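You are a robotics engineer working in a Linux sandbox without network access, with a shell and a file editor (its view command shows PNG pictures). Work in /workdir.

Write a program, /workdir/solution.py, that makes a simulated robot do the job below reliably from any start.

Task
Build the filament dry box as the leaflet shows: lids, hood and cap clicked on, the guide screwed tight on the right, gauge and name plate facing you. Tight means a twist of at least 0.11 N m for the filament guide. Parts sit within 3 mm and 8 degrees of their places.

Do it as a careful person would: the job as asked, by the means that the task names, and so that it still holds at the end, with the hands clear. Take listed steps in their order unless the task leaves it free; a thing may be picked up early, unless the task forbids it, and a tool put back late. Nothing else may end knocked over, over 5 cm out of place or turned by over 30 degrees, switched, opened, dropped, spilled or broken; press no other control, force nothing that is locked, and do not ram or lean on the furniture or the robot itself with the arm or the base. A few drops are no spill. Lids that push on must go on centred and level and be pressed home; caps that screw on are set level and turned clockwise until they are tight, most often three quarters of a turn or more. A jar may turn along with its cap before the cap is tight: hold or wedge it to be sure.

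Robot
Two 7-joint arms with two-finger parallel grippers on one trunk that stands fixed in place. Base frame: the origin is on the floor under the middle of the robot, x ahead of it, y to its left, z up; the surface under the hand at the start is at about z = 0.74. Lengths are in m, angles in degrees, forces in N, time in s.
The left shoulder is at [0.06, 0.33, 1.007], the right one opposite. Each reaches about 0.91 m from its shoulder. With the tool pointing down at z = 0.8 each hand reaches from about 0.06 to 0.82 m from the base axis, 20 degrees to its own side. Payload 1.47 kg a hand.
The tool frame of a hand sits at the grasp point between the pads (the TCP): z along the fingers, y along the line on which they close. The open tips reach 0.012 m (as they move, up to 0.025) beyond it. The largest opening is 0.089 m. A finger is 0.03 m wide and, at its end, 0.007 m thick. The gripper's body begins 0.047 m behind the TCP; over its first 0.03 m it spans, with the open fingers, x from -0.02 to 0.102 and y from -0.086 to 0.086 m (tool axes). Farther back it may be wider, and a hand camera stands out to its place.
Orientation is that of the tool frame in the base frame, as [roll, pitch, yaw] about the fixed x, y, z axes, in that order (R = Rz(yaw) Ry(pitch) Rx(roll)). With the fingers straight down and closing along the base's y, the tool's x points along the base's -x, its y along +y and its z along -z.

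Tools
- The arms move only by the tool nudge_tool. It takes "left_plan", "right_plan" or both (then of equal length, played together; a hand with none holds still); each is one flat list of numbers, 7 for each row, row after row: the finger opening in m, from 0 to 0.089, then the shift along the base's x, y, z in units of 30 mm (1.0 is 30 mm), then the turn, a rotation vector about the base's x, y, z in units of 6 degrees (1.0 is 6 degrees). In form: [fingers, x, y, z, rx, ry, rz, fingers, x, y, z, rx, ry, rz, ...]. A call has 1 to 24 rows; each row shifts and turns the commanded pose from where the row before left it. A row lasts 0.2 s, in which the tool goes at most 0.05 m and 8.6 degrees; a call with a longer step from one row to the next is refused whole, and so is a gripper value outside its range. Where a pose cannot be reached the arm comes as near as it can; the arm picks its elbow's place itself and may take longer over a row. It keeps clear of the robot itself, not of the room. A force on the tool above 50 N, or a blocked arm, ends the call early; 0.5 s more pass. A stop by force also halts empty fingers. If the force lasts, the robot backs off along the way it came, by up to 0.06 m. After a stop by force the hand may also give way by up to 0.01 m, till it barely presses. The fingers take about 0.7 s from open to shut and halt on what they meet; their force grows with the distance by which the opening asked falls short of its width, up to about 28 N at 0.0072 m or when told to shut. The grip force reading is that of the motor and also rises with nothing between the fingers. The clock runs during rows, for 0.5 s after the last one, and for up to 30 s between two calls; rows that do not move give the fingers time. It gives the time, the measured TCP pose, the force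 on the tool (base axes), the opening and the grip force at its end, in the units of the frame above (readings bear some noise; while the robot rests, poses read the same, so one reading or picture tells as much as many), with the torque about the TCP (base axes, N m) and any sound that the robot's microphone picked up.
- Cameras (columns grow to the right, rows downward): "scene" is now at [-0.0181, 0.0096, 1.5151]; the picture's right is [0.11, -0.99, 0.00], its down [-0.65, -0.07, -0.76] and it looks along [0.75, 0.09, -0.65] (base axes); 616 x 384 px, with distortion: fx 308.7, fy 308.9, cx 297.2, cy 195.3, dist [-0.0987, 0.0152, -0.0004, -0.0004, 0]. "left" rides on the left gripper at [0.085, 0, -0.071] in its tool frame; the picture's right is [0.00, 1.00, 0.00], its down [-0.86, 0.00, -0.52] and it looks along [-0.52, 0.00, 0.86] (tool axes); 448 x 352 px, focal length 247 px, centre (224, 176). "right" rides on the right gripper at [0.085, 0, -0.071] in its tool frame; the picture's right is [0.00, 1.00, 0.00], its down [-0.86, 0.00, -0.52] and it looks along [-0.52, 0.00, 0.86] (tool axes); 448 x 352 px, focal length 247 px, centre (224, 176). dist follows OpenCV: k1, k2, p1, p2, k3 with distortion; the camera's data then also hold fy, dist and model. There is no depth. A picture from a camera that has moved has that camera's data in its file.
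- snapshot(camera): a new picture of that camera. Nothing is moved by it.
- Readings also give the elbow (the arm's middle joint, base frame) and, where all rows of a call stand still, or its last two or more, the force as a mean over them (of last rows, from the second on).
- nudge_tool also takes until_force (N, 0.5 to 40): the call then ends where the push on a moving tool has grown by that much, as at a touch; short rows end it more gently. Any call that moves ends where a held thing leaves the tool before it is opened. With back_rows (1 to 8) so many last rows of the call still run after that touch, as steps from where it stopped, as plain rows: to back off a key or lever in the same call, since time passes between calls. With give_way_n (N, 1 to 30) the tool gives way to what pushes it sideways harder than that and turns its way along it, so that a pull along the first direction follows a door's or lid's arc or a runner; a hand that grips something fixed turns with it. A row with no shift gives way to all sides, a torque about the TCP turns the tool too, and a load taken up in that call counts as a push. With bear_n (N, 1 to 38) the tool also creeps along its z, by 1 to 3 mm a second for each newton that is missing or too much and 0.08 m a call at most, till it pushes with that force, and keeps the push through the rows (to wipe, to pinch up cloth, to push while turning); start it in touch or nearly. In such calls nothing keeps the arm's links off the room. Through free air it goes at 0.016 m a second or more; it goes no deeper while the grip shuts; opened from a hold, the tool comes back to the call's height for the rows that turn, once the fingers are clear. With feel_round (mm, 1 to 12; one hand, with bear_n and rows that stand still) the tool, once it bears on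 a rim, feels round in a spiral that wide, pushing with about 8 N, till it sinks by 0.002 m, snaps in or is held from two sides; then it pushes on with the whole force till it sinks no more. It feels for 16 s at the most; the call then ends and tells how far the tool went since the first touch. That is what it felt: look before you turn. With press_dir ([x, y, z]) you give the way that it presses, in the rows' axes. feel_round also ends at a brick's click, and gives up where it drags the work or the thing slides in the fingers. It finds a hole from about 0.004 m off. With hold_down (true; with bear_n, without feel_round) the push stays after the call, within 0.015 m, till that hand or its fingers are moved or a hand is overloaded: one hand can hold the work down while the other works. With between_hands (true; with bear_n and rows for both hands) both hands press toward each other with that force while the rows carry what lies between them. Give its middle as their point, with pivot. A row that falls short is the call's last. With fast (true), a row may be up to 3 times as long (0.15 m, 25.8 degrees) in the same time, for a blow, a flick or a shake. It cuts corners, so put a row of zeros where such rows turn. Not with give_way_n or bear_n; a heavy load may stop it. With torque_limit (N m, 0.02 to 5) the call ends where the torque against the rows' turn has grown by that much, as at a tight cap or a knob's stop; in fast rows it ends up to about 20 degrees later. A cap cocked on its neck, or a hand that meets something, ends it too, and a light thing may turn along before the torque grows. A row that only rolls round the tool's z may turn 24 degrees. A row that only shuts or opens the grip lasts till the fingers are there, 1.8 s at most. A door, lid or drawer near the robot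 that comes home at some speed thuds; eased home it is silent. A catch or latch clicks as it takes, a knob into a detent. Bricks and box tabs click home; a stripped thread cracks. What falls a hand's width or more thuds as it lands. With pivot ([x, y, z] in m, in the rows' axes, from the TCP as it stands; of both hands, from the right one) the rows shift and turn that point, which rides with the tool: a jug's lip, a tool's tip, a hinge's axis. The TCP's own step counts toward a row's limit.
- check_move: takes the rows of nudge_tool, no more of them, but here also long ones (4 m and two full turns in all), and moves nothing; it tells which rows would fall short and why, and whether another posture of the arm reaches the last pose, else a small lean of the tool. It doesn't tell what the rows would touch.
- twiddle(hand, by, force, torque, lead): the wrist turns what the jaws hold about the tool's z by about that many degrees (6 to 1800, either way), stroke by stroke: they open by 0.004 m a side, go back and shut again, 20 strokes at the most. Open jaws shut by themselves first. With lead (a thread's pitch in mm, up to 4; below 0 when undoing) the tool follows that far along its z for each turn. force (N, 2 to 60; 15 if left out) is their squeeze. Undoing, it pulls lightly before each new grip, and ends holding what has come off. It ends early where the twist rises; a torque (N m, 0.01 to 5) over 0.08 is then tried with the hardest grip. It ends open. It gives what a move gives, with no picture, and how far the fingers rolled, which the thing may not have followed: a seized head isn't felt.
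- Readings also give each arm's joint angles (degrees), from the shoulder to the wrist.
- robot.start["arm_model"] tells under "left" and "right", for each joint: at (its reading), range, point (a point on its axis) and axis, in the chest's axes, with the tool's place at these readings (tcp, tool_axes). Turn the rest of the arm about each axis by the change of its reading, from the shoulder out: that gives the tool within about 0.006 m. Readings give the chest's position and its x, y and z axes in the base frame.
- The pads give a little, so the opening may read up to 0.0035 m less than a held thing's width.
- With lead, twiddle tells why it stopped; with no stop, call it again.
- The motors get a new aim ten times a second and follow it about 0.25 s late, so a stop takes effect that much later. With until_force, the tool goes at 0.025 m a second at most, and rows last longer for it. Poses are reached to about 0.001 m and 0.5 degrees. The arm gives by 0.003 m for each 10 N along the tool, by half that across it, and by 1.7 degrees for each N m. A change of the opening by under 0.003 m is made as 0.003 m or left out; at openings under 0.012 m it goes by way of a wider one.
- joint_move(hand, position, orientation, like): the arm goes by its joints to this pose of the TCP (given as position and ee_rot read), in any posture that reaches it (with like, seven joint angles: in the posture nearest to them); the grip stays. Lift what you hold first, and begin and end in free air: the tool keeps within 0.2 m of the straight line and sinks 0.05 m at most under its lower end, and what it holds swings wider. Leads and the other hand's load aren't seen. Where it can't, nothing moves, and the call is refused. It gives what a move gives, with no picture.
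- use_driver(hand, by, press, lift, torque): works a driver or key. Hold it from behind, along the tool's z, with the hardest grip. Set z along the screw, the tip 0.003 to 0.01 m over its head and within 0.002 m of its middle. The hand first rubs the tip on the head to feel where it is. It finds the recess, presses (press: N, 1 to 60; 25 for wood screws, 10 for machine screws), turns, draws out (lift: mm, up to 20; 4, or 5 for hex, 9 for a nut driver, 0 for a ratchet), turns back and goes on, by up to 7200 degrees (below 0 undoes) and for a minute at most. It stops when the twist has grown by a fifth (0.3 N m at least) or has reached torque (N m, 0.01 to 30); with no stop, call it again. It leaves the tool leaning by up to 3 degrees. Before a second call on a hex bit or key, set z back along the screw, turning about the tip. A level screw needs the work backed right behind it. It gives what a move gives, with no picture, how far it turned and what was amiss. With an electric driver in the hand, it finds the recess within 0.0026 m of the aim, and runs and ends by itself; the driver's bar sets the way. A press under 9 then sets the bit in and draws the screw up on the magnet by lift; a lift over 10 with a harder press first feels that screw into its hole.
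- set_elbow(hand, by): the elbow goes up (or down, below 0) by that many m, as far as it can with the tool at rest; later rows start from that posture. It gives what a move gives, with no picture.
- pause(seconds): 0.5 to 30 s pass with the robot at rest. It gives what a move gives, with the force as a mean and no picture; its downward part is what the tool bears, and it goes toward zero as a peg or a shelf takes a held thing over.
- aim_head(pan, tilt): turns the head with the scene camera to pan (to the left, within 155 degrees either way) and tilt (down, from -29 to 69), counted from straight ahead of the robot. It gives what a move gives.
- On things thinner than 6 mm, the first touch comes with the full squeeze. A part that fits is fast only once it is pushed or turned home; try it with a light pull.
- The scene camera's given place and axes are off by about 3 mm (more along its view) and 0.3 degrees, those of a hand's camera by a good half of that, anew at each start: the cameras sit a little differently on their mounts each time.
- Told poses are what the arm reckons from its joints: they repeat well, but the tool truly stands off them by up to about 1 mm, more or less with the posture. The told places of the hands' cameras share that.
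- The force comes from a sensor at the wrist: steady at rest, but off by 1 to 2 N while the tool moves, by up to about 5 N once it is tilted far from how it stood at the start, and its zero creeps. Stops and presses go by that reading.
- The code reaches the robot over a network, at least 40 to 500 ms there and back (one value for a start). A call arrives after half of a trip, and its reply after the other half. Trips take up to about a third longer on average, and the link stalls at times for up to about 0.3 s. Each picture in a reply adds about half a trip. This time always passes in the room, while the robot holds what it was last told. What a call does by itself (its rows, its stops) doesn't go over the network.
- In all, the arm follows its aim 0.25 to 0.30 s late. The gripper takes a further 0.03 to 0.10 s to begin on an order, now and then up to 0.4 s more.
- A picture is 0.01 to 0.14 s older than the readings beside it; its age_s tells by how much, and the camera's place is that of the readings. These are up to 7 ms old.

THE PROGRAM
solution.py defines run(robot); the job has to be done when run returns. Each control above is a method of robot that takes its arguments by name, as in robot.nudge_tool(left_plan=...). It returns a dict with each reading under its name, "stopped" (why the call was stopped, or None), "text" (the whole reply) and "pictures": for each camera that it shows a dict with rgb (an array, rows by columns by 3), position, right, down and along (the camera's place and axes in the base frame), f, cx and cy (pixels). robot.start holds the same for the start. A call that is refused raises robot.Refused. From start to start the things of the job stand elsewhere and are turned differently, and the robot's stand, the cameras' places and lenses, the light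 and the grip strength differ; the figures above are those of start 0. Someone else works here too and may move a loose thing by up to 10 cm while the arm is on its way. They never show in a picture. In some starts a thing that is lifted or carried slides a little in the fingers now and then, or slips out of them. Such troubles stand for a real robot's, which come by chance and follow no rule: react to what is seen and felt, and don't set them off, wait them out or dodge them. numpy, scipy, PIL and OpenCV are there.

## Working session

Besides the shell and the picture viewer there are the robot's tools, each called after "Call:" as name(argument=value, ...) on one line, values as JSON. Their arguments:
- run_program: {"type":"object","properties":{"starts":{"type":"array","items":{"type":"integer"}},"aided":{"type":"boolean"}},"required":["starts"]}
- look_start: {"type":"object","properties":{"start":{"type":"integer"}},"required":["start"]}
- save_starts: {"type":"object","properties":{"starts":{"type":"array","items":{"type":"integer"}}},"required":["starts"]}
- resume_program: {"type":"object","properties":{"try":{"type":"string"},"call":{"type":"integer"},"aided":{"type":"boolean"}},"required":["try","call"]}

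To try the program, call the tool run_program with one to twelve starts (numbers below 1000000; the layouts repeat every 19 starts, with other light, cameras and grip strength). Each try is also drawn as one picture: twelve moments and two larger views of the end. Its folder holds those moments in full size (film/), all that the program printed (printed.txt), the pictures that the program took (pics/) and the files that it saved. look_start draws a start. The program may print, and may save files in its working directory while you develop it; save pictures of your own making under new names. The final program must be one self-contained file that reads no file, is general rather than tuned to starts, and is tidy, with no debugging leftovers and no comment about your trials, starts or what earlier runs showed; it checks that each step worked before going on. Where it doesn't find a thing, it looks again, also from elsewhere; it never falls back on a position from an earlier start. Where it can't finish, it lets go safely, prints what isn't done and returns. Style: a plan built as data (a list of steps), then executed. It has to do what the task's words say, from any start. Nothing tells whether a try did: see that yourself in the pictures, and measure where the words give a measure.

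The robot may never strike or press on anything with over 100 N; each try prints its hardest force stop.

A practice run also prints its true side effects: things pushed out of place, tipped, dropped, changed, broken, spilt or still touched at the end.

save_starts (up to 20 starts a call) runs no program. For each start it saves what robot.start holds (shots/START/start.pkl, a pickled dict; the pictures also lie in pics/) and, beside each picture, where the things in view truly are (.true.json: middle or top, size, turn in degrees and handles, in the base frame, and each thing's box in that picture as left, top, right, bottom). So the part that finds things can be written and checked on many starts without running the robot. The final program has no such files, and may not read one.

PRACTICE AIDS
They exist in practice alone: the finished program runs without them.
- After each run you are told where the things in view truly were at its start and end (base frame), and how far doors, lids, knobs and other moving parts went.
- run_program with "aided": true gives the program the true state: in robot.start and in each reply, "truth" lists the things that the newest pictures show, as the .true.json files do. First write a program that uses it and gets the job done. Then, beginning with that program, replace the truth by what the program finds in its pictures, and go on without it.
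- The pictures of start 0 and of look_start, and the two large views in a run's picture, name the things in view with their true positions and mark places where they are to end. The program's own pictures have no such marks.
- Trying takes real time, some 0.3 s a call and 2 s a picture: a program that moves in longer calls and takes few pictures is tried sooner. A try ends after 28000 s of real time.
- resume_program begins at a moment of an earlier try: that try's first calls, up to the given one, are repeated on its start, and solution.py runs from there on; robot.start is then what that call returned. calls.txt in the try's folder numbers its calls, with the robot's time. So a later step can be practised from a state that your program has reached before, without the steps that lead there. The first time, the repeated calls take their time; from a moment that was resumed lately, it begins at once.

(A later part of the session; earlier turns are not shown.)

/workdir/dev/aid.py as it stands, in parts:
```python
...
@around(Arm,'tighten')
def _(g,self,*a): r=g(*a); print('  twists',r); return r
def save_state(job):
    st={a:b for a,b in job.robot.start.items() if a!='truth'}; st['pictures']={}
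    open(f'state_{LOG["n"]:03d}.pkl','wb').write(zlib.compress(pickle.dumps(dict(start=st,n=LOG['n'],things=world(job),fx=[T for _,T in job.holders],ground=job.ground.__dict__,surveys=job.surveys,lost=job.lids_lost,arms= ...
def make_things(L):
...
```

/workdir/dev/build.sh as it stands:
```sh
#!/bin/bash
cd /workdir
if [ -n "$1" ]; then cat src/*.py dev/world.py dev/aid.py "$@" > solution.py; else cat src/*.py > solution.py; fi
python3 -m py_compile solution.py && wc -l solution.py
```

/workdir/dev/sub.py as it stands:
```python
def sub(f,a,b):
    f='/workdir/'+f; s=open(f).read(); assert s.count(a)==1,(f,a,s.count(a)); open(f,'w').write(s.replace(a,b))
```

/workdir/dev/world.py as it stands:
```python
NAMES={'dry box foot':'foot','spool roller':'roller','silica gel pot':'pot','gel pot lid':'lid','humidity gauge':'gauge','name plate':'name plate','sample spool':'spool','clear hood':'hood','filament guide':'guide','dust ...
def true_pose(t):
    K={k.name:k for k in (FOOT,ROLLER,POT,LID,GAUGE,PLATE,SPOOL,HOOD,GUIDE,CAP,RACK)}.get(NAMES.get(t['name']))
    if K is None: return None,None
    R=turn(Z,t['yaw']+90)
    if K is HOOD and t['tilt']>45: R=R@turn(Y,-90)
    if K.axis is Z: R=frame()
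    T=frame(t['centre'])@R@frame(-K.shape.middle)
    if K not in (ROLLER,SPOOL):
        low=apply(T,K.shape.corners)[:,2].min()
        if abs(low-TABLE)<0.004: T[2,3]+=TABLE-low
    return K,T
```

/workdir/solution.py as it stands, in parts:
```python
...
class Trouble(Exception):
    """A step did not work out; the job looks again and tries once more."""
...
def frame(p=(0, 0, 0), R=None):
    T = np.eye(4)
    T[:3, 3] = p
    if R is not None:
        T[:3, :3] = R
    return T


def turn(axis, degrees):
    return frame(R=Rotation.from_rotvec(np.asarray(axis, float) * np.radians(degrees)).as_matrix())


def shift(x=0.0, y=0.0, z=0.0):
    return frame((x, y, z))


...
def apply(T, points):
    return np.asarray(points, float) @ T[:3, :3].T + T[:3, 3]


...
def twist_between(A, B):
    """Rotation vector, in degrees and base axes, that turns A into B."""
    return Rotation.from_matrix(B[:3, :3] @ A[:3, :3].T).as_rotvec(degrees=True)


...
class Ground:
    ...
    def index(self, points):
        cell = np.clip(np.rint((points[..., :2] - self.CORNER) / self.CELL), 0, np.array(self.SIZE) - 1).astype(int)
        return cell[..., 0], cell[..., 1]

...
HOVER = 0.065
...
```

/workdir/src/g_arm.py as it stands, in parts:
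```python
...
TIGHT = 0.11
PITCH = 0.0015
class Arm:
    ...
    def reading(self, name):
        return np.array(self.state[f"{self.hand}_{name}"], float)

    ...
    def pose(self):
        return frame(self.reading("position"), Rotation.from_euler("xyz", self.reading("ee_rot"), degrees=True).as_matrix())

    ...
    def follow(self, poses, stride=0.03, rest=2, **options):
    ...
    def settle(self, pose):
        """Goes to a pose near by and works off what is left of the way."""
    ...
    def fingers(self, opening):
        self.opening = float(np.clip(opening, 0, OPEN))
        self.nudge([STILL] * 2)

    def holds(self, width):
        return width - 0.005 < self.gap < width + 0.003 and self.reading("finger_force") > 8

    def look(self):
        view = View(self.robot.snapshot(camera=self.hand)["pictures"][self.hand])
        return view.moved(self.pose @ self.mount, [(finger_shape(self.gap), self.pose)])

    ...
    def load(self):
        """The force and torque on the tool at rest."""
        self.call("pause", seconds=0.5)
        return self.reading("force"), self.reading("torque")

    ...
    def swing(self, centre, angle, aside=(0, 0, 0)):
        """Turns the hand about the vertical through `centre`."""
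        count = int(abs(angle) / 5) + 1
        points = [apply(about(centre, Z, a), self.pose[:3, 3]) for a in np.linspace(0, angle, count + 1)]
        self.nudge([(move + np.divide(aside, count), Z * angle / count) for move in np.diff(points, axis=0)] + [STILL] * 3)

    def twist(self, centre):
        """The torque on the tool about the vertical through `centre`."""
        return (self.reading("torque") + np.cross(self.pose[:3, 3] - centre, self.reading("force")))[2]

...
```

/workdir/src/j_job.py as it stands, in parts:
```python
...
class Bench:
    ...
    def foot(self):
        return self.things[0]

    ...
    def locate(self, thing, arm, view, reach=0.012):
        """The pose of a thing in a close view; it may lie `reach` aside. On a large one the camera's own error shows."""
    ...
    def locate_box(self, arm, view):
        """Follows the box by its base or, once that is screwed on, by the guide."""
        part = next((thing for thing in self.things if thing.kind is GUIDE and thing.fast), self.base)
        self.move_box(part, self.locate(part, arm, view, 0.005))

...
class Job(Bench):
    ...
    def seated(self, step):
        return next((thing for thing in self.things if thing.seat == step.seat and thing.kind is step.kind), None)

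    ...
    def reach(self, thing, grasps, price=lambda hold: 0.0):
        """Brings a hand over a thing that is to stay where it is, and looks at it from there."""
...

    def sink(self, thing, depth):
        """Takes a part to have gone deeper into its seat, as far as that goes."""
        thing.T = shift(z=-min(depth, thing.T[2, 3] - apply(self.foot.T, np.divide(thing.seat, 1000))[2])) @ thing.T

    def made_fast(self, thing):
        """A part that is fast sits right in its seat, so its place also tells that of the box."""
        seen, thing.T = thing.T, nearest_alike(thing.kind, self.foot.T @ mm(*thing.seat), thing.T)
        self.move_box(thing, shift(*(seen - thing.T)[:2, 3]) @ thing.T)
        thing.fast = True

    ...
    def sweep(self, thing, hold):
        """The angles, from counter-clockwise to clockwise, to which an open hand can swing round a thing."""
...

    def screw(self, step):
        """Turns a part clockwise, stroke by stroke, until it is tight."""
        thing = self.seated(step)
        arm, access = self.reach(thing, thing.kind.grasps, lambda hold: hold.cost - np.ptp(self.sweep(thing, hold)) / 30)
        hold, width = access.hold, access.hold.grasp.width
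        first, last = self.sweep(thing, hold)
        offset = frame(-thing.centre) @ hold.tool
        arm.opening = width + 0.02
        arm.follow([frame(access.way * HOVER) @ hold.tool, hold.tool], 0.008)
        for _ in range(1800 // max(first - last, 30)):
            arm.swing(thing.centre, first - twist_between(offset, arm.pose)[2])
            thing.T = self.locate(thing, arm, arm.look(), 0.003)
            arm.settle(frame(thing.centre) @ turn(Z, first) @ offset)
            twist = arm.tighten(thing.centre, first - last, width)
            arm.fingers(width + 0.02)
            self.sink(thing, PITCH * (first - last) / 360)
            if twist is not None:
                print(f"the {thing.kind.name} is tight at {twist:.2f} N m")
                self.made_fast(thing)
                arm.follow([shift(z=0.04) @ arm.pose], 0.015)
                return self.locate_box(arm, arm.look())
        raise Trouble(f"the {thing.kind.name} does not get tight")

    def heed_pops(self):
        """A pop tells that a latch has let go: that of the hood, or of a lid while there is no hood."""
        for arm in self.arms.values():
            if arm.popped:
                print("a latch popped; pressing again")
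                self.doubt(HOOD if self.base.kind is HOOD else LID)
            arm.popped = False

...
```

```bash
cd /workdir && cp dev/clean_v2.py solution.py && cut -c1-175 runs/046_start168/log.txt | sed 's/ \+/ /g'
```

```text
 truth {'name': 'filament guide', 'centre': [0.76, -0.023, 0.921], 'yaw': -139.0, 'tilt': 0, 'foot_top_z': [0.906, 0.936]}
start p [751.9 -20.3 940.7] z [ 0.482 -0.153 -0.863] head -18 F [-0.1 0.2 -0.5] M [ 0.2 -0.28 0.21] tw 0.209 g 0.0256 27.7
gripped p [751.9 -20.3 940.7] z [ 0.482 -0.153 -0.863] head -18 F [-0.1 0.1 -0.5] M [ 0.2 -0.29 0.22] tw 0.219 g 0.0256 28.0
free p [751.2 -20.6 940.4] z [ 0.482 -0.153 -0.863] head -18 F [-2. -1.6 -0.4] M [ 0.19 -0.29 0.18] tw 0.199 g 0.0454 0.1
 truth {'name': 'filament guide', 'centre': [0.76, -0.023, 0.921], 'yaw': -139.0, 'tilt': 0, 'foot_top_z': [0.906, 0.936]}
 back p [751. -24.5 940.6] z [ 0.5 0.052 -0.864] head 6 F [-2. -1.1 -0.2] M [ 0.14 -0.27 0.08] tw 0.087 g 0.0454 0.0
 back p [752.4 -28. 940.4] z [ 0.437 0.255 -0.863] head 30 F [-1.6 -0.6 -0.1] M [ 0.08 -0.19 0. ] tw -0.003 g 0.0454 0.1
 back p [755.1 -30.4 940.5] z [ 0.294 0.405 -0.866] head 54 F [-1. 0.1 0. ] M [-0.01 -0.12 -0.04] tw -0.048 g 0.0454 0.1
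 back p [758.5 -32.1 940.3] z [ 0.102 0.489 -0.866] head 78 F [-0.1 0.7 0.1] M [-0.1 0.01 0. ] tw -0.002 g 0.0454 0.1
zero p [758.5 -32.1 940.4] z [ 0.102 0.489 -0.866] head 78 F [-0.1 0.6 0. ] M [-0.08 0.01 -0.01] tw -0.012 g 0.0454 0.1
grip p [758. -32. 940.4] z [ 0.101 0.49 -0.866] head 78 F [-2.7 0.2 0.1] M [-0.07 -0.01 0.02] tw -0.005 g 0.0256 28.0
 turn -0.040 p [756.6 -31.5 940.3] z [ 0.175 0.468 -0.866] head 70 F [-2.3 0.6 0.1] M [-0.04 -0.01 -0.03] tw -0.052 g 0.0256 27.2
 turn -0.056 p [755.3 -31. 940.3] z [ 0.245 0.438 -0.865] head 61 F [-1.9 0.5 0.1] M [-0.02 -0.04 -0.05] tw -0.068 g 0.0256 28.3
 turn -0.041 p [754. -30.3 940.2] z [ 0.307 0.396 -0.865] head 52 F [-1.5 0.3 -0.2] M [ 0.02 -0.09 -0.04] tw -0.053 g 0.0256 27.9
 turn -0.057 p [752.8 -29.3 940.1] z [ 0.364 0.345 -0.865] head 43 F [-1.5 -0.1 -0.1] M [ 0.01 -0.15 -0.06] tw -0.069 g 0.0256 28.4
 turn -0.013 p [752. -28.3 939.9] z [ 0.412 0.285 -0.865] head 34 F [-1.5 -0.4 -0.2] M [ 0.04 -0.17 -0.02] tw -0.025 g 0.0256 27.7
 turn 0.019 p [751.3 -27.1 940.2] z [ 0.45 0.221 -0.865] head 26 F [-1.9 -0.6 -0.1] M [ 0.09 -0.2 0.01] tw 0.007 g 0.0256 27.7
 turn 0.029 p [750.7 -25.5 939.9] z [ 0.479 0.147 -0.865] head 17 F [-1.9 -0.2 -0.3] M [ 0.11 -0.23 0.02] tw 0.017 g 0.0256 27.9
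 turn 0.059 p [750.4 -24.3 940. ] z [ 0.499 0.075 -0.863] head 8 F [ 0.8 0.4 -0.4] M [ 0.27 -0.3 0.05] tw 0.047 g 0.0256 27.8
 turn 0.137 p [750.2 -22.8 940. ] z [ 0.505 0.003 -0.863] head 0 F [-1.7 -0.5 -0.3] M [ 0.19 -0.25 0.12] tw 0.125 g 0.0256 27.3
 turn 0.186 p [750.1 -21.3 940.1] z [ 0.497 -0.077 -0.864] head -9 F [ 1.4 0.3 -0.4] M [ 0.18 -0.38 0.18] tw 0.175 g 0.0256 27.7
 turn 0.203 p [750.6 -19.6 939.9] z [ 0.48 -0.151 -0.864] head -18 F [-1.4 -0.7 -0.5] M [ 0.2 -0.31 0.18] tw 0.191 g 0.0256 28.3
free p [749.6 -19.9 939.9] z [ 0.48 -0.151 -0.864] head -18 F [-2.1 -1.5 -0.5] M [ 0.17 -0.3 0.17] tw 0.192 g 0.0454 0.1
 truth {'name': 'filament guide', 'centre': [0.76, -0.023, 0.921], 'yaw': 125.0, 'tilt': 0, 'foot_top_z': [0.906, 0.936]}
 back p [749.8 -24.6 940.6] z [ 0.502 0.055 -0.863] head 6 F [-2. -1.4 -0.4] M [ 0.18 -0.29 0.1 ] tw 0.111 g 0.0454 0.0
 back p [751.7 -28.5 940.2] z [ 0.433 0.252 -0.865] head 30 F [-1.4 -0.5 -0.2] M [ 0.07 -0.19 0. ] tw -0.004 g 0.0454 0.1
 back p [754.7 -31.2 940.3] z [ 0.297 0.406 -0.864] head 54 F [-0.8 0.1 -0.1] M [ 0. -0.1 -0.04] tw -0.047 g 0.0454 0.0
 back p [758.4 -32.9 939.8] z [ 0.104 0.491 -0.865] head 78 F [-0.2 0.7 0.3] M [-0.11 -0.01 -0.01] tw -0.013 g 0.0454 0.0
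zero p [758.3 -32.9 939.9] z [ 0.104 0.491 -0.865] head 78 F [-0.3 0.8 0.2] M [-0.11 -0.02 -0.02] tw -0.024 g 0.0454 0.0
grip p [757.7 -32.8 940. ] z [ 0.104 0.491 -0.865] head 78 F [-0.8 0.5 0.2] M [-0.09 -0.04 0. ] tw -0.009 g 0.0259 27.6
 turn -0.024 p [756.2 -32.4 940. ] z [ 0.175 0.47 -0.865] head 70 F [-1.7 0.7 0.2] M [-0.06 -0.06 -0.03] tw -0.049 g 0.0259 27.9
 turn -0.019 p [754.9 -31.6 939.9] z [ 0.245 0.437 -0.865] head 61 F [-1.1 0.7 0.2] M [-0.02 -0.08 -0.03] tw -0.043 g 0.0259 28.0
 turn -0.048 p [753.8 -30.8 939.7] z [ 0.309 0.395 -0.865] head 52 F [-1.4 0.2 -0.1] M [ 0.02 -0.14 -0.06] tw -0.072 g 0.0259 28.0
 turn -0.046 p [752.3 -29.7 939.9] z [ 0.367 0.342 -0.865] head 43 F [-1.9 -0.3 -0.1] M [ 0.02 -0.17 -0.06] tw -0.070 g 0.0259 28.2
 turn -0.011 p [751.5 -28.6 940. ] z [ 0.411 0.285 -0.866] head 35 F [-2.8 0. 0. ] M [ 0.05 -0.18 -0.02] tw -0.036 g 0.0259 27.8
 turn 0.055 p [750.7 -27.3 939.9] z [ 0.452 0.217 -0.865] head 26 F [0.5 1.2 0.1] M [ 0.09 -0.21 0.04] tw 0.031 g 0.0259 28.5
 turn 0.072 p [749.9 -25.9 939.7] z [ 0.479 0.148 -0.865] head 17 F [ 0.4 1.3 -0.1] M [ 0.14 -0.23 0.06] tw 0.048 g 0.0259 27.7
 turn 0.100 p [749.8 -24.3 939.7] z [ 0.495 0.072 -0.866] head 8 F [-3. 0. -0.3] M [ 0.15 -0.26 0.08] tw 0.076 g 0.0259 28.0
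 turn 0.175 p [749.6 -22.8 939.7] z [ 0.502 -0.003 -0.865] head 0 F [-0.2 0.9 -0.3] M [ 0.19 -0.29 0.16] tw 0.151 g 0.0259 27.9
 turn 0.212 p [749.7 -21.1 939.7] z [ 0.495 -0.078 -0.865] head -9 F [-0.1 1.2 -0.3] M [ 0.18 -0.33 0.2 ] tw 0.188 g 0.0259 28.1
 turn 0.241 p [750. -19.5 939.9] z [ 0.477 -0.156 -0.865] head -18 F [ 0.4 1.2 -0.4] M [ 0.22 -0.33 0.23] tw 0.217 g 0.0259 27.6
free p [750.2 -19.9 940.2] z [ 0.477 -0.156 -0.865] head -18 F [-2.2 -1.6 -0.4] M [ 0.19 -0.32 0.18] tw 0.203 g 0.0454 0.1
 truth {'name': 'filament guide', 'centre': [0.76, -0.023, 0.92], 'yaw': 29.0, 'tilt': 0, 'foot_top_z': [0.905, 0.935]}
 back p [748.9 -24.4 939.9] z [ 0.5 0.06 -0.864] head 6 F [-2.1 -1.1 -0.2] M [ 0.14 -0.28 0.09] tw 0.099 g 0.0454 0.0
 back p [750.4 -28.9 940.7] z [ 0.435 0.252 -0.864] head 30 F [-1.7 -0.4 -0.2] M [ 0.07 -0.22 -0.01] tw -0.016 g 0.0454 0.0
 back p [753.8 -32.1 940.5] z [ 0.292 0.406 -0.866] head 54 F [-0.9 0.2 0.1] M [-0.04 -0.11 -0.05] tw -0.059 g 0.0454 0.0
 back p [758.6 -33.7 939.8] z [ 0.102 0.491 -0.865] head 78 F [-0.3 0.3 0.2] M [-0.06 -0.02 -0.01] tw -0.014 g 0.0454 0.1
zero p [758.6 -33.7 939.7] z [ 0.102 0.491 -0.865] head 78 F [-0.3 0.4 0.2] M [-0.07 -0.02 -0.01] tw -0.014 g 0.0454 0.1
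grip p [757.9 -33.5 940. ] z [ 0.101 0.491 -0.865] head 78 F [-2.8 0.1 0.4] M [-0.13 -0.06 0. ] tw -0.030 g 0.0259 27.7
 turn -0.064 p [756.3 -32.8 939.9] z [ 0.174 0.469 -0.866] head 70 F [-2.6 0.6 0.3] M [-0.09 -0.07 -0.05] tw -0.078 g 0.0259 27.2
 turn -0.053 p [754.7 -32.4 939.9] z [ 0.244 0.436 -0.866] head 61 F [-2.6 0.5 0.2] M [-0.05 -0.08 -0.04] tw -0.067 g 0.0259 27.5
 turn -0.077 p [753.3 -31.4 939.9] z [ 0.309 0.393 -0.866] head 52 F [-2.9 1. 0. ] M [-0.01 -0.12 -0.06] tw -0.091 g 0.0259 27.5
 turn -0.054 p [752.1 -30.1 939.9] z [ 0.366 0.343 -0.865] head 43 F [-1.7 0.7 -0.1] M [ 0.05 -0.2 -0.05] tw -0.068 g 0.0259 28.3
 turn 0.004 p [750.9 -29. 939.9] z [ 0.415 0.284 -0.864] head 35 F [0.4 1.3 0. ] M [ 0.09 -0.23 0. ] tw -0.009 g 0.0259 27.9
 turn 0.022 p [750.2 -27.7 939.8] z [ 0.452 0.221 -0.864] head 26 F [-2.3 0.1 -0.2] M [ 0.1 -0.25 0.02] tw 0.008 g 0.0259 27.4
 turn 0.025 p [749.5 -26.1 939.8] z [ 0.481 0.148 -0.864] head 17 F [-2.4 0.1 0.1] M [-0.14 -0.31 0.02] tw 0.012 g 0.0259 27.6
 turn 0.127 p [749.1 -24.5 939.6] z [ 0.499 0.074 -0.863] head 9 F [ 0.6 0.7 -0.2] M [ 0.14 -0.3 0.12] tw 0.113 g 0.0259 27.7
 turn 0.149 p [749.1 -22.8 939.7] z [ 0.503 -0.004 -0.864] head 0 F [-2.4 -2.3 -0.2] M [ 0.18 -0.32 0.11] tw 0.136 g 0.0256 27.9
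 turn 0.182 p [749. -21.2 939.8] z [ 0.499 -0.083 -0.863] head -9 F [ 1.2 -0.9 -0.2] M [ 0.09 -0.3 0.16] tw 0.168 g 0.0259 28.5
 turn 0.232 p [749.4 -19.5 939.7] z [ 0.478 -0.151 -0.865] head -17 F [-0.7 -0.5 -0.2] M [-0.05 -0.29 0.21] tw 0.218 g 0.0259 28.0
free p [748.4 -19.8 939.8] z [ 0.477 -0.155 -0.865] head -18 F [-2.5 -1.6 -0.5] M [ 0.19 -0.36 0.19] tw 0.217 g 0.0464 0.1
 truth {'name': 'filament guide', 'centre': [0.76, -0.023, 0.92], 'yaw': -68.0, 'tilt': 0, 'foot_top_z': [0.905, 0.935]}
 back p [748.6 -24.8 940.6] z [ 0.5 0.056 -0.864] head 6 F [-2.4 -1. -0.2] M [ 0.14 -0.31 0.08] tw 0.087 g 0.0464 0.1
 back p [750.6 -29.2 940.2] z [ 0.435 0.252 -0.864] head 30 F [-1.8 -0.6 0. ] M [ 0.07 -0.23 -0.02] tw -0.026 g 0.0464 0.0
 back p [753.6 -32.2 940.4] z [ 0.289 0.404 -0.868] head 54 F [-1.2 0.1 0. ] M [-0.02 -0.14 -0.06] tw -0.072 g 0.0464 0.0
 back p [758. -33.9 939.9] z [ 0.101 0.49 -0.866] head 78 F [-0.5 0.4 0.2] M [-0.07 -0.07 -0.03] tw -0.036 g 0.0464 0.1
zero p [758. -33.9 940. ] z [ 0.101 0.49 -0.866] head 78 F [-0.5 0.5 0.3] M [-0.08 -0.05 -0.03] tw -0.036 g 0.0464 0.0
grip p [757.7 -33.8 940. ] z [ 0.101 0.49 -0.866] head 79 F [-2.1 0.4 0.2] M [-0.09 -0.07 -0.02] tw -0.044 g 0.0256 27.8
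 turn -0.039 p [756.1 -33.5 940.1] z [ 0.174 0.469 -0.866] head 70 F [-3.3 0.3 0.1] M [-0.06 -0.09 -0.04] tw -0.076 g 0.0256 27.5
 turn -0.057 p [754.5 -32.6 940.2] z [ 0.244 0.438 -0.865] head 61 F [0.8 2. 0.1] M [-0.02 -0.14 -0.09] tw -0.093 g 0.0256 28.2
 turn -0.026 p [752.9 -31.6 940. ] z [ 0.306 0.395 -0.866] head 52 F [-2. 0.7 0.2] M [ 0.01 -0.13 -0.04] tw -0.062 g 0.0256 27.7
 turn -0.040 p [751.8 -30.5 940.1] z [ 0.362 0.345 -0.866] head 44 F [-2.7 0.8 0.1] M [ 0.02 -0.15 -0.05] tw -0.077 g 0.0256 28.2
 turn 0.011 p [750.9 -29.1 940. ] z [ 0.411 0.285 -0.866] head 35 F [-2.4 0.1 -0.1] M [ 0.04 -0.22 -0.01] tw -0.026 g 0.0256 27.7
 turn 0.015 p [749.8 -27.8 939.9] z [ 0.45 0.221 -0.865] head 26 F [-2.1 0.1 -0.3] M [-0.11 -0.31 -0.01] tw -0.021 g 0.0256 27.9
 turn 0.086 p [749.3 -26.2 940. ] z [ 0.481 0.148 -0.864] head 17 F [ 1. 1.3 -0.1] M [ 0.09 -0.25 0.06] tw 0.049 g 0.0256 28.0
 turn 0.128 p [748.6 -24.4 939.8] z [ 0.497 0.075 -0.864] head 9 F [-2.2 -0.4 -0.2] M [ 0.17 -0.3 0.09] tw 0.091 g 0.0256 27.9
 turn 0.148 p [748.8 -22.9 940. ] z [ 0.503 -0.002 -0.864] head 0 F [-2.1 -0.1 -0.2] M [ 0.17 -0.32 0.11] tw 0.111 g 0.0256 28.6
 turn 0.224 p [748.6 -21.1 939.8] z [ 0.499 -0.077 -0.863] head -9 F [ 1.3 0.9 -0.4] M [ 0.15 -0.31 0.2 ] tw 0.187 g 0.0256 27.9
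 turn 0.249 p [749. -19.5 940.1] z [ 0.48 -0.154 -0.863] head -18 F [-1.8 -0.6 -0.5] M [ 0.21 -0.35 0.2 ] tw 0.213 g 0.0256 27.7
free p [749. -19.5 940.1] z [ 0.48 -0.154 -0.863] head -18 F [-2.4 -1.6 -0.5] M [ 0.19 -0.34 0.2 ] tw 0.226 g 0.0454 0.2
 truth {'name': 'filament guide', 'centre': [0.76, -0.023, 0.92], 'yaw': -164.0, 'tilt': 0, 'foot_top_z': [0.905, 0.935]}
```

```bash
cd /workdir && cat > /tmp/e8.py <<'EOF'
exec(open('/workdir/dev/sub.py').read())
s=open('/workdir/src/g_arm.py').read()
i=s.index('    def twist(self, centre):')
s=s[:i]+'''    def wrench(self, centre):
        """The force on the tool, followed by the torque about the vertical through `centre`."""
        force = self.reading("force")
        return np.r_[force, (self.reading("torque") + np.cross(self.pose[:3, 3] - centre, force))[2]]

    def swing_back(self, centre, angle):
        """Turns the empty hand counter-clockwise and notes the sensor's zero, which wanders as a leaning tool swings.

        Gives that zero as a function of the angle by which the hand is turned clockwise again.
        """
        angles, zeros = np.linspace(0, angle, 5), [self.wrench(centre)]
        for step in np.diff(angles):
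            self.swing(centre, step)
            zeros.insert(0, self.wrench(centre))
        return lambda turned: np.array([np.interp(turned, angles, zero) for zero in np.transpose(zeros)])

    def tighten(self, centre, angle, width, zero):
        """Grips a screw-on part, turns it clockwise by up to `angle`, yielding sideways, and lets go.

        Gives the angle turned and, if the part held against it, the twist that fell away as the fingers opened.
        """
        self.fingers(width - 0.012)
        if not self.holds(width):
            raise Trouble("the grip for screwing failed")
        turned, twists, stiff = 0.0, [0.0] * 4, False
        while turned < angle and not stiff:
            step = min(angle - turned, 9.0 if max(twists[-2:]) < TIGHT else 2.5)
            self.swing(centre, -step, 0.00012 * (self.wrench(centre) - zero(turned))[:3])
            turned += step
            twists.append((self.wrench(centre) - zero(turned))[3])
            stiff = twists[-1] >= 2.7 * TIGHT or np.mean(twists[-4:]) >= 2 * TIGHT
        self.fingers(width + 0.02)
        if not stiff:
            return turned, 0.0
        self.load()
        return turned, max(twists[-4:]) - (self.wrench(centre) - zero(turned))[3]

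    def loosen(self, centre, angle, width):
        """Grips a screw-on part, turns it counter-clockwise and lets go."""
        self.fingers(width - 0.012)
        self.swing(centre, angle)
        self.fingers(width + 0.02)
'''
open('/workdir/src/g_arm.py','w').write(s)
s=open('/workdir/src/j_job.py').read()
i=s.index('    def screw(self, step):'); j=s.index('    def heed_pops(self):')
s=s[:i]+'''    def screw(self, step):
        """Turns a part clockwise, stroke by stroke, until it is tight. One that jams in its first turn is eased back."""
        thing = self.seated(step)
        arm, access = self.reach(thing, thing.kind.grasps, lambda hold: hold.cost - np.ptp(self.sweep(thing, hold)) / 30)
        hold, width = access.hold, access.hold.grasp.width
        first, last = self.sweep(thing, hold)
        stroke, offset = first - last, frame(-thing.centre) @ hold.tool
        arm.opening = width + 0.02
        arm.follow([frame(access.way * HOVER) @ hold.tool, hold.tool], 0.008)
        for _ in range(1800 // max(stroke, 30)):
            arm.swing(thing.centre, last - twist_between(offset, arm.pose)[2])
            zero = arm.swing_back(thing.centre, stroke)
            thing.T = self.locate(thing, arm, arm.look(), 0.003)
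            arm.settle(frame(thing.centre) @ turn(Z, first) @ offset)
            turned, twist = arm.tighten(thing.centre, stroke, width, zero)
            self.sink(thing, PITCH * turned / 360)
            if twist < 1.7 * TIGHT:
                continue
            if self.height(thing) < thing.kind.proud / 1000 - PITCH:
                print(f"the {thing.kind.name} is tight at {twist:.2f} N m")
                self.made_fast(thing)
                arm.follow([shift(z=0.04) @ arm.pose], 0.015)
                return self.locate_box(arm, arm.look())
            print(f"the {thing.kind.name} jams; easing it back")
            arm.swing(thing.centre, turned - stroke)
            arm.loosen(thing.centre, stroke, width)
            self.sink(thing, -PITCH * turned / 360)
        raise Trouble(f"the {thing.kind.name} does not get tight")

'''+s[j:]
open('/workdir/src/j_job.py','w').write(s)
sub('src/j_job.py','''    def sink(self, thing, depth):
        """Takes a part to have gone deeper into its seat, as far as that goes."""
        thing.T = shift(z=-min(depth, thing.T[2, 3] - apply(self.foot.T, np.divide(thing.seat, 1000))[2])) @ thing.T
''','''    def height(self, thing):
        """How far a part is taken to stand proud of its seat."""
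        return thing.T[2, 3] - apply(self.foot.T, np.divide(thing.seat, 1000))[2]

    def sink(self, thing, depth):
        """Takes a part to have gone deeper into its seat, as far as that goes."""
        thing.T = shift(z=-min(depth, self.height(thing))) @ thing.T
''')
sub('dev/aid.py','''def _(g,self,*a): r=g(*a); print('  twists',r); return r''','''def _(g,self,*a):
    r=g(*a); print('  stroke turned %.0f twist %.3f'%r,'zero',['%.2f'%a[3](x)[3] for x in np.linspace(0,a[1],5)])
    if globals().pop('FAKE_JAM',0): return r[0],0.3
    return r''')
EOF
python3 /tmp/e8.py && dev/build.sh dev/none.py; grep -n 'twist(' solution.py; for r in runs/041_*; do echo -n "$r "; grep -c twists $r/log.txt; done; grep -h '^== screw' runs/041_*/log.txt runs/042*/log.txt
```

```text
2245 solution.py
runs/041_start117 12
runs/041_start122 12
runs/041_start129 12
runs/041_start133 12
runs/041_start134 12
runs/041_start137 12
runs/041_start138 12
runs/041_start139 12
runs/041_start140 12
runs/041_start144 12
runs/041_start145 12
runs/041_start146 12
== screw guide 476 824.1 cpu 109
== screw guide 411 846.1 cpu 82
== screw guide 525 1030.8 cpu 138
== screw guide 404 718.9 cpu 63
== screw guide 392 647.5 cpu 48
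== screw guide 390 751.0 cpu 52
== screw guide 494 903.1 cpu 93
== screw guide 402 706.1 cpu 52
== screw guide 445 787.4 cpu 106
== screw guide 472 903.6 cpu 91
== screw guide 691 1523.3 cpu 330
== screw guide 381 700.4 cpu 52
== screw guide 611 1255.3 cpu 114
```

```bash
cd /workdir && dev/build.sh dev/none.py && echo "FAKE_JAM=1" >> solution.py
```

```text
2245 solution.py
```

Call:
run_program(starts=[168,165], aided=true)

```text
start 168: the program ran to its end; ended at 1412 s after 753 calls; force stops 0; side effects: none; picture: runs/047_start168/film.png
truly, at the start (base frame, m): spool roller middle [0.622, 0.118, 0.763], turned -95.0 degrees; spool roller middle [0.617, 0.048, 0.763], turned -95.0 degrees; silica gel pot middle [0.638, -0.023, 0.76], turned -104.0 degrees; silica gel pot middle [0.576, 0.374, 0.76], turned -8.0 degrees; silica gel pot middle [0.723, 0.473, 0.76], turned 18.0 degrees; humidity gauge middle [0.564, -0.035, 0.756], turned -55.0 degrees; name plate middle [0.631, -0.105, 0.752], turned -10.0 degrees; sample spool middle [0.841, 0.287, 0.806], turned -59.0 degrees; gel pot lid middle [0.637, 0.2, 0.745], turned 133.0 degrees; gel pot lid middle [0.577, 0.202, 0.745], turned 46.0 degrees; gel pot lid middle [0.579, 0.437, 0.745], turned -16.0 degrees; clear hood middle [0.801, -0.266, 0.789], turned -1.0 degrees; filament guide middle [0.626, -0.229, 0.755], turned -58.0 degrees; dust cap middle [0.577, -0.266, 0.748], turned 147.0 degrees; roller holder middle [0.619, 0.084, 0.751], turned -95.0 degrees
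truly, at the end (base frame, m): spool roller middle [0.759, 0.015, 0.767], turned -90.0 degrees; silica gel pot middle [0.781, -0.028, 0.77], turned -39.0 degrees; silica gel pot middle [0.738, 0.126, 0.77], turned -13.0 degrees; humidity gauge middle [0.733, -0.025, 0.766], turned -90.0 degrees; name plate middle [0.694, 0.049, 0.762], turned -90.0 degrees; sample spool middle [0.759, 0.049, 0.827], turned -90.0 degrees; gel pot lid middle [0.781, 0.126, 0.79], turned 133.0 degrees; gel pot lid middle [0.781, -0.028, 0.79], turned 16.0 degrees; gel pot lid middle [0.738, 0.126, 0.79], turned -46.0 degrees; clear hood middle [0.759, 0.049, 0.836], turned -90.0 degrees; filament guide middle [0.759, -0.023, 0.917], turned -62.0 degrees; dust cap middle [0.759, -0.023, 0.932], turned 162.0 degrees
LEFT 0

start 165: the program ran to its end; ended at 1199 s after 735 calls; force stops 0; side effects: none; picture: runs/047_start165/film.png
truly, at the start (base frame, m): spool roller middle [0.557, 0.082, 0.763], turned -104.0 degrees; spool roller middle [0.539, 0.015, 0.763], turned -104.0 degrees; silica gel pot middle [0.626, 0.201, 0.76], turned 71.0 degrees; silica gel pot middle [0.505, 0.374, 0.76], turned 88.0 degrees; silica gel pot middle [0.715, 0.422, 0.76], turned -69.0 degrees; humidity gauge middle [0.626, -0.156, 0.756], turned -80.0 degrees; name plate middle [0.568, -0.123, 0.752], turned -171.0 degrees; sample spool middle [0.676, 0.311, 0.806], turned -97.0 degrees; gel pot lid middle [0.513, 0.195, 0.745], turned 102.0 degrees; gel pot lid middle [0.564, 0.177, 0.745], turned 1.0 degrees; gel pot lid middle [0.594, 0.397, 0.745], turned 100.0 degrees; clear hood middle [0.767, -0.233, 0.789], turned 0.0 degrees; filament guide middle [0.552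, -0.187, 0.755], turned 117.0 degrees; dust cap middle [0.674, -0.372, 0.748], turned -69.0 degrees; roller holder middle [0.548, 0.049, 0.751], turned -104.0 degrees; spool holder middle [0.676, 0.311, 0.753], turned -97.0 degrees
truly, at the end (base frame, m): spool roller middle [0.708, 0.081, 0.767], turned -91.0 degrees; spool roller middle [0.708, 0.013, 0.767], turned -91.0 degrees; silica gel pot middle [0.686, 0.124, 0.77], turned 72.0 degrees; silica gel pot middle [0.729, -0.03, 0.77], turned -70.0 degrees; humidity gauge middle [0.681, -0.028, 0.766], turned -91.0 degrees; name plate middle [0.642, 0.047, 0.762], turned -91.0 degrees; sample spool middle [0.708, 0.047, 0.827], turned -91.0 degrees; gel pot lid middle [0.729, -0.03, 0.79], turned 86.0 degrees; gel pot lid middle [0.73, 0.124, 0.79], turned 0.0 degrees; gel pot lid middle [0.686, 0.124, 0.79], turned 84.0 degrees; clear hood middle [0.708, 0.047, 0.836], turned -91.0 degrees; filament guide middle [0.707, -0.025, 0.917], turned 118.0 degrees; dust cap middle [0.707, -0.025, 0.932], turned -39.0 degrees
LEFT 0
```

```bash
cd /workdir && for r in runs/047_*; do echo "== $r"; sed -n '/^== screw/,/^== place cap/p' $r/log.txt | grep -e stroke -e jams -e tight -e looking -e '==' | tr -d "'" | cut -c1-120; done; grep -B14 -A2 'stroke turned' runs/047_start168/log.txt | tail -18 | sed 's/ \+/ /g' | cut -c1-140
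```

```text
== runs/047_start165
== screw guide 426 703.4 cpu 80
  stroke turned 96 twist 0.000 zero [-0.02, -0.02, -0.02, -0.00, -0.02]
the guide jams; easing it back
  stroke turned 96 twist 0.000 zero [-0.01, -0.04, -0.02, 0.01, -0.01]
  stroke turned 96 twist 0.000 zero [-0.02, -0.02, -0.02, -0.01, -0.01]
  stroke turned 96 twist 0.000 zero [-0.02, -0.03, -0.02, -0.01, -0.01]
  stroke turned 96 twist 0.000 zero [-0.05, -0.03, -0.02, 0.01, -0.00]
  stroke turned 96 twist 0.000 zero [-0.03, -0.03, -0.02, -0.02, -0.00]
  stroke turned 96 twist 0.000 zero [-0.02, -0.02, -0.01, -0.00, 0.01]
  stroke turned 96 twist 0.000 zero [-0.03, -0.03, -0.02, -0.01, 0.01]
  stroke turned 96 twist 0.000 zero [-0.03, -0.03, -0.00, -0.02, 0.01]
  stroke turned 96 twist 0.000 zero [-0.03, -0.04, -0.00, -0.00, -0.00]
  stroke turned 96 twist 0.000 zero [-0.03, -0.05, -0.03, -0.01, -0.00]
  stroke turned 96 twist 0.000 zero [-0.02, -0.02, -0.01, -0.00, -0.01]
  stroke turned 48 twist 0.354 zero [-0.04, -0.03, -0.00, -0.00, 0.01]
the guide is tight at 0.35 N m
== place cap 693 1134.7 cpu 84
== runs/047_start168
== screw guide 436 832.1 cpu 94
  stroke turned 96 twist 0.000 zero [-0.05, -0.07, -0.03, 0.09, 0.18]
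the guide jams; easing it back
  stroke turned 96 twist 0.000 zero [-0.03, -0.08, -0.01, 0.10, 0.22]
  stroke turned 96 twist 0.000 zero [-0.06, -0.08, -0.03, 0.08, 0.21]
  stroke turned 96 twist 0.000 zero [-0.06, -0.08, -0.01, 0.10, 0.20]
  stroke turned 96 twist 0.000 zero [-0.03, -0.08, -0.02, 0.06, 0.21]
  stroke turned 96 twist 0.000 zero [-0.05, -0.07, -0.04, 0.09, 0.22]
  stroke turned 96 twist 0.000 zero [-0.02, -0.08, -0.04, 0.06, 0.19]
  stroke turned 96 twist 0.000 zero [-0.03, -0.07, -0.02, 0.07, 0.20]
  stroke turned 96 twist 0.000 zero [-0.01, -0.07, -0.01, 0.08, 0.20]
  stroke turned 96 twist 0.000 zero [-0.03, -0.07, -0.01, 0.07, 0.21]
  stroke turned 96 twist 0.000 zero [-0.00, -0.05, -0.01, 0.09, 0.19]
  stroke turned 96 twist 0.000 zero [-0.01, -0.06, -0.02, 0.08, 0.18]
  stroke turned 46 twist 0.443 zero [-0.01, -0.06, -0.03, 0.08, 0.19]
the guide is tight at 0.44 N m
== place cap 709 1333.8 cpu 97
--
 #693 locate guide moved [-0.3 -0.3 0. ] [0. 0. 0.] s0.75/1.00 L0.65 err [-0.5 -0.1 0.7] tilt 0/0 
 #694 nudge r t1311 p [756.7 -30.6 936.9] F [0.0, 0.9, 0.0] M [-0.12, 0.0, -0.02] g 0.0454 0.2 q [ 4 56 27 50 4 62 -62]
 #695 nudge r t1313 p [756.7 -31.8 936.8] F [-0.1, 0.8, -0.1] M [-0.12, -0.01, -0.02] g 0.0454 0.0 q [ 4 56 27 50 4 62 -62]
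 #696 nudge r t1314 p [756.9 -31.8 937.9] F [-1.9, 0.4, 1.2] M [-0.08, -0.05, 0.0] g 0.0259 27.7 q [ 4 57 27 48 4 63 -62]
 #697 nudge r t1316 p [755.4 -31.3 937.8] F [-1.1, 0.8, 2.3] M [-0.05, -0.02, 0.0] g 0.0259 27.7 q [ 4 51 25 60 5 53 -54]
 #698 nudge r t1318 p [754.4 -30.7 937.6] F [-0.6, 1.1, 0.3] M [-0.04, -0.11, -0.02] g 0.0259 28.0 q [ 5 46 22 67 6 46 -45]
 #699 nudge r t1320 p [752.9 -29.9 937.8] F [-1.0, 0.7, -0.2] M [-0.01, -0.11, 0.04] g 0.0259 27.4 q [ 8 43 18 72 5 40 -35]
 #700 nudge r t1321 p [751.9 -29.1 937.6] F [-1.4, 0.1, -0.7] M [0.06, -0.18, 0.12] g 0.0259 27.4 q [ 12 41 14 76 4 36 -24]
 #701 nudge r t1323 p [751.7 -28.8 937.5] F [-1.1, -0.3, -0.4] M [0.02, -0.17, 0.11] g 0.0259 27.8 q [ 13 40 12 76 3 35 -21]
 #702 nudge r t1324 p [751.5 -28.3 937.7] F [-1.4, -0.2, -0.5] M [0.02, -0.22, 0.16] g 0.0259 28.1 q [ 14 40 11 77 2 34 -18]
 #703 nudge r t1326 p [751.3 -27.9 937.7] F [-1.6, 0.0, -0.5] M [0.03, -0.22, 0.13] g 0.0259 27.8 q [ 16 40 9 78 2 34 -14]
 #704 nudge r t1328 p [751.1 -27.8 937.5] F [-1.1, -0.3, -0.5] M [0.04, -0.2, 0.4] g 0.0259 27.7 q [ 17 39 8 78 1 33 -11]
 #705 nudge r t1329 p [751. -27.7 937.6] F [-1.4, -0.2, -0.4] M [0.02, -0.22, -0.04] g 0.0454 0.0 q [ 18 39 7 78 1 33 -11]
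 #706 pause r t1330 p [751.1 -27.7 937.5] F [-1.6, -0.2, -0.6] M [0.03, -0.24, -0.04] g 0.0454 0.1 q [ 18 39 7 78 1 33 -11]
 stroke turned 46 twist 0.443 zero ['-0.01', '-0.06', '-0.03', '0.08', '0.19']
the guide is tight at 0.44 N m
 #707 nudge r t1332 p [750.8 -27.8 977. ] F [-1.4, -0.3, -0.6] M [0.05, -0.24, -0.02] g 0.0454 0.1 q [ 18 37 7 75 1 38 -10]
```

```bash
cd /workdir && dev/build.sh && cp solution.py dev/clean_v3.py && grep -c -e FAKE -e pickle -e truth solution.py; awk 'length>124' solution.py | wc -l; tail -22 solution.py
```

```text
2103 solution.py
0
0

Step = collections.namedtuple("Step", "action kind seat")
PATIENCE = 7

PLAN = [
    *(Step("place", ROLLER, (0, y, 27)) for y in (34, -34)),
    *(Step("place", POT, (x, y, 10)) for x, y in RINGS),
    *(Step(action, LID, (x, y, LID_HEIGHT)) for x, y in RINGS for action in ("place", "click")),
    Step("place", GAUGE, (-26, -75, 10)),
    Step("place", PLATE, (-65.8, 0, 9.5)),
    Step("place", SPOOL, (0, 0, 87)),
    *(Step(action, HOOD, (0, 0, 10)) for action in ("place", "click")),
    *(Step(action, GUIDE, (0, -71.8, 162.3)) for action in ("place", "screw")),
    *(Step(action, CAP, (0, -71.8, 183.9)) for action in ("place", "click")),
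]


def run(robot):
    job = Job(robot)
    job.carry_out(PLAN)
    for step in job.left(PLAN):
        print(f"not done: {step.action} the {step.kind.name}")
```

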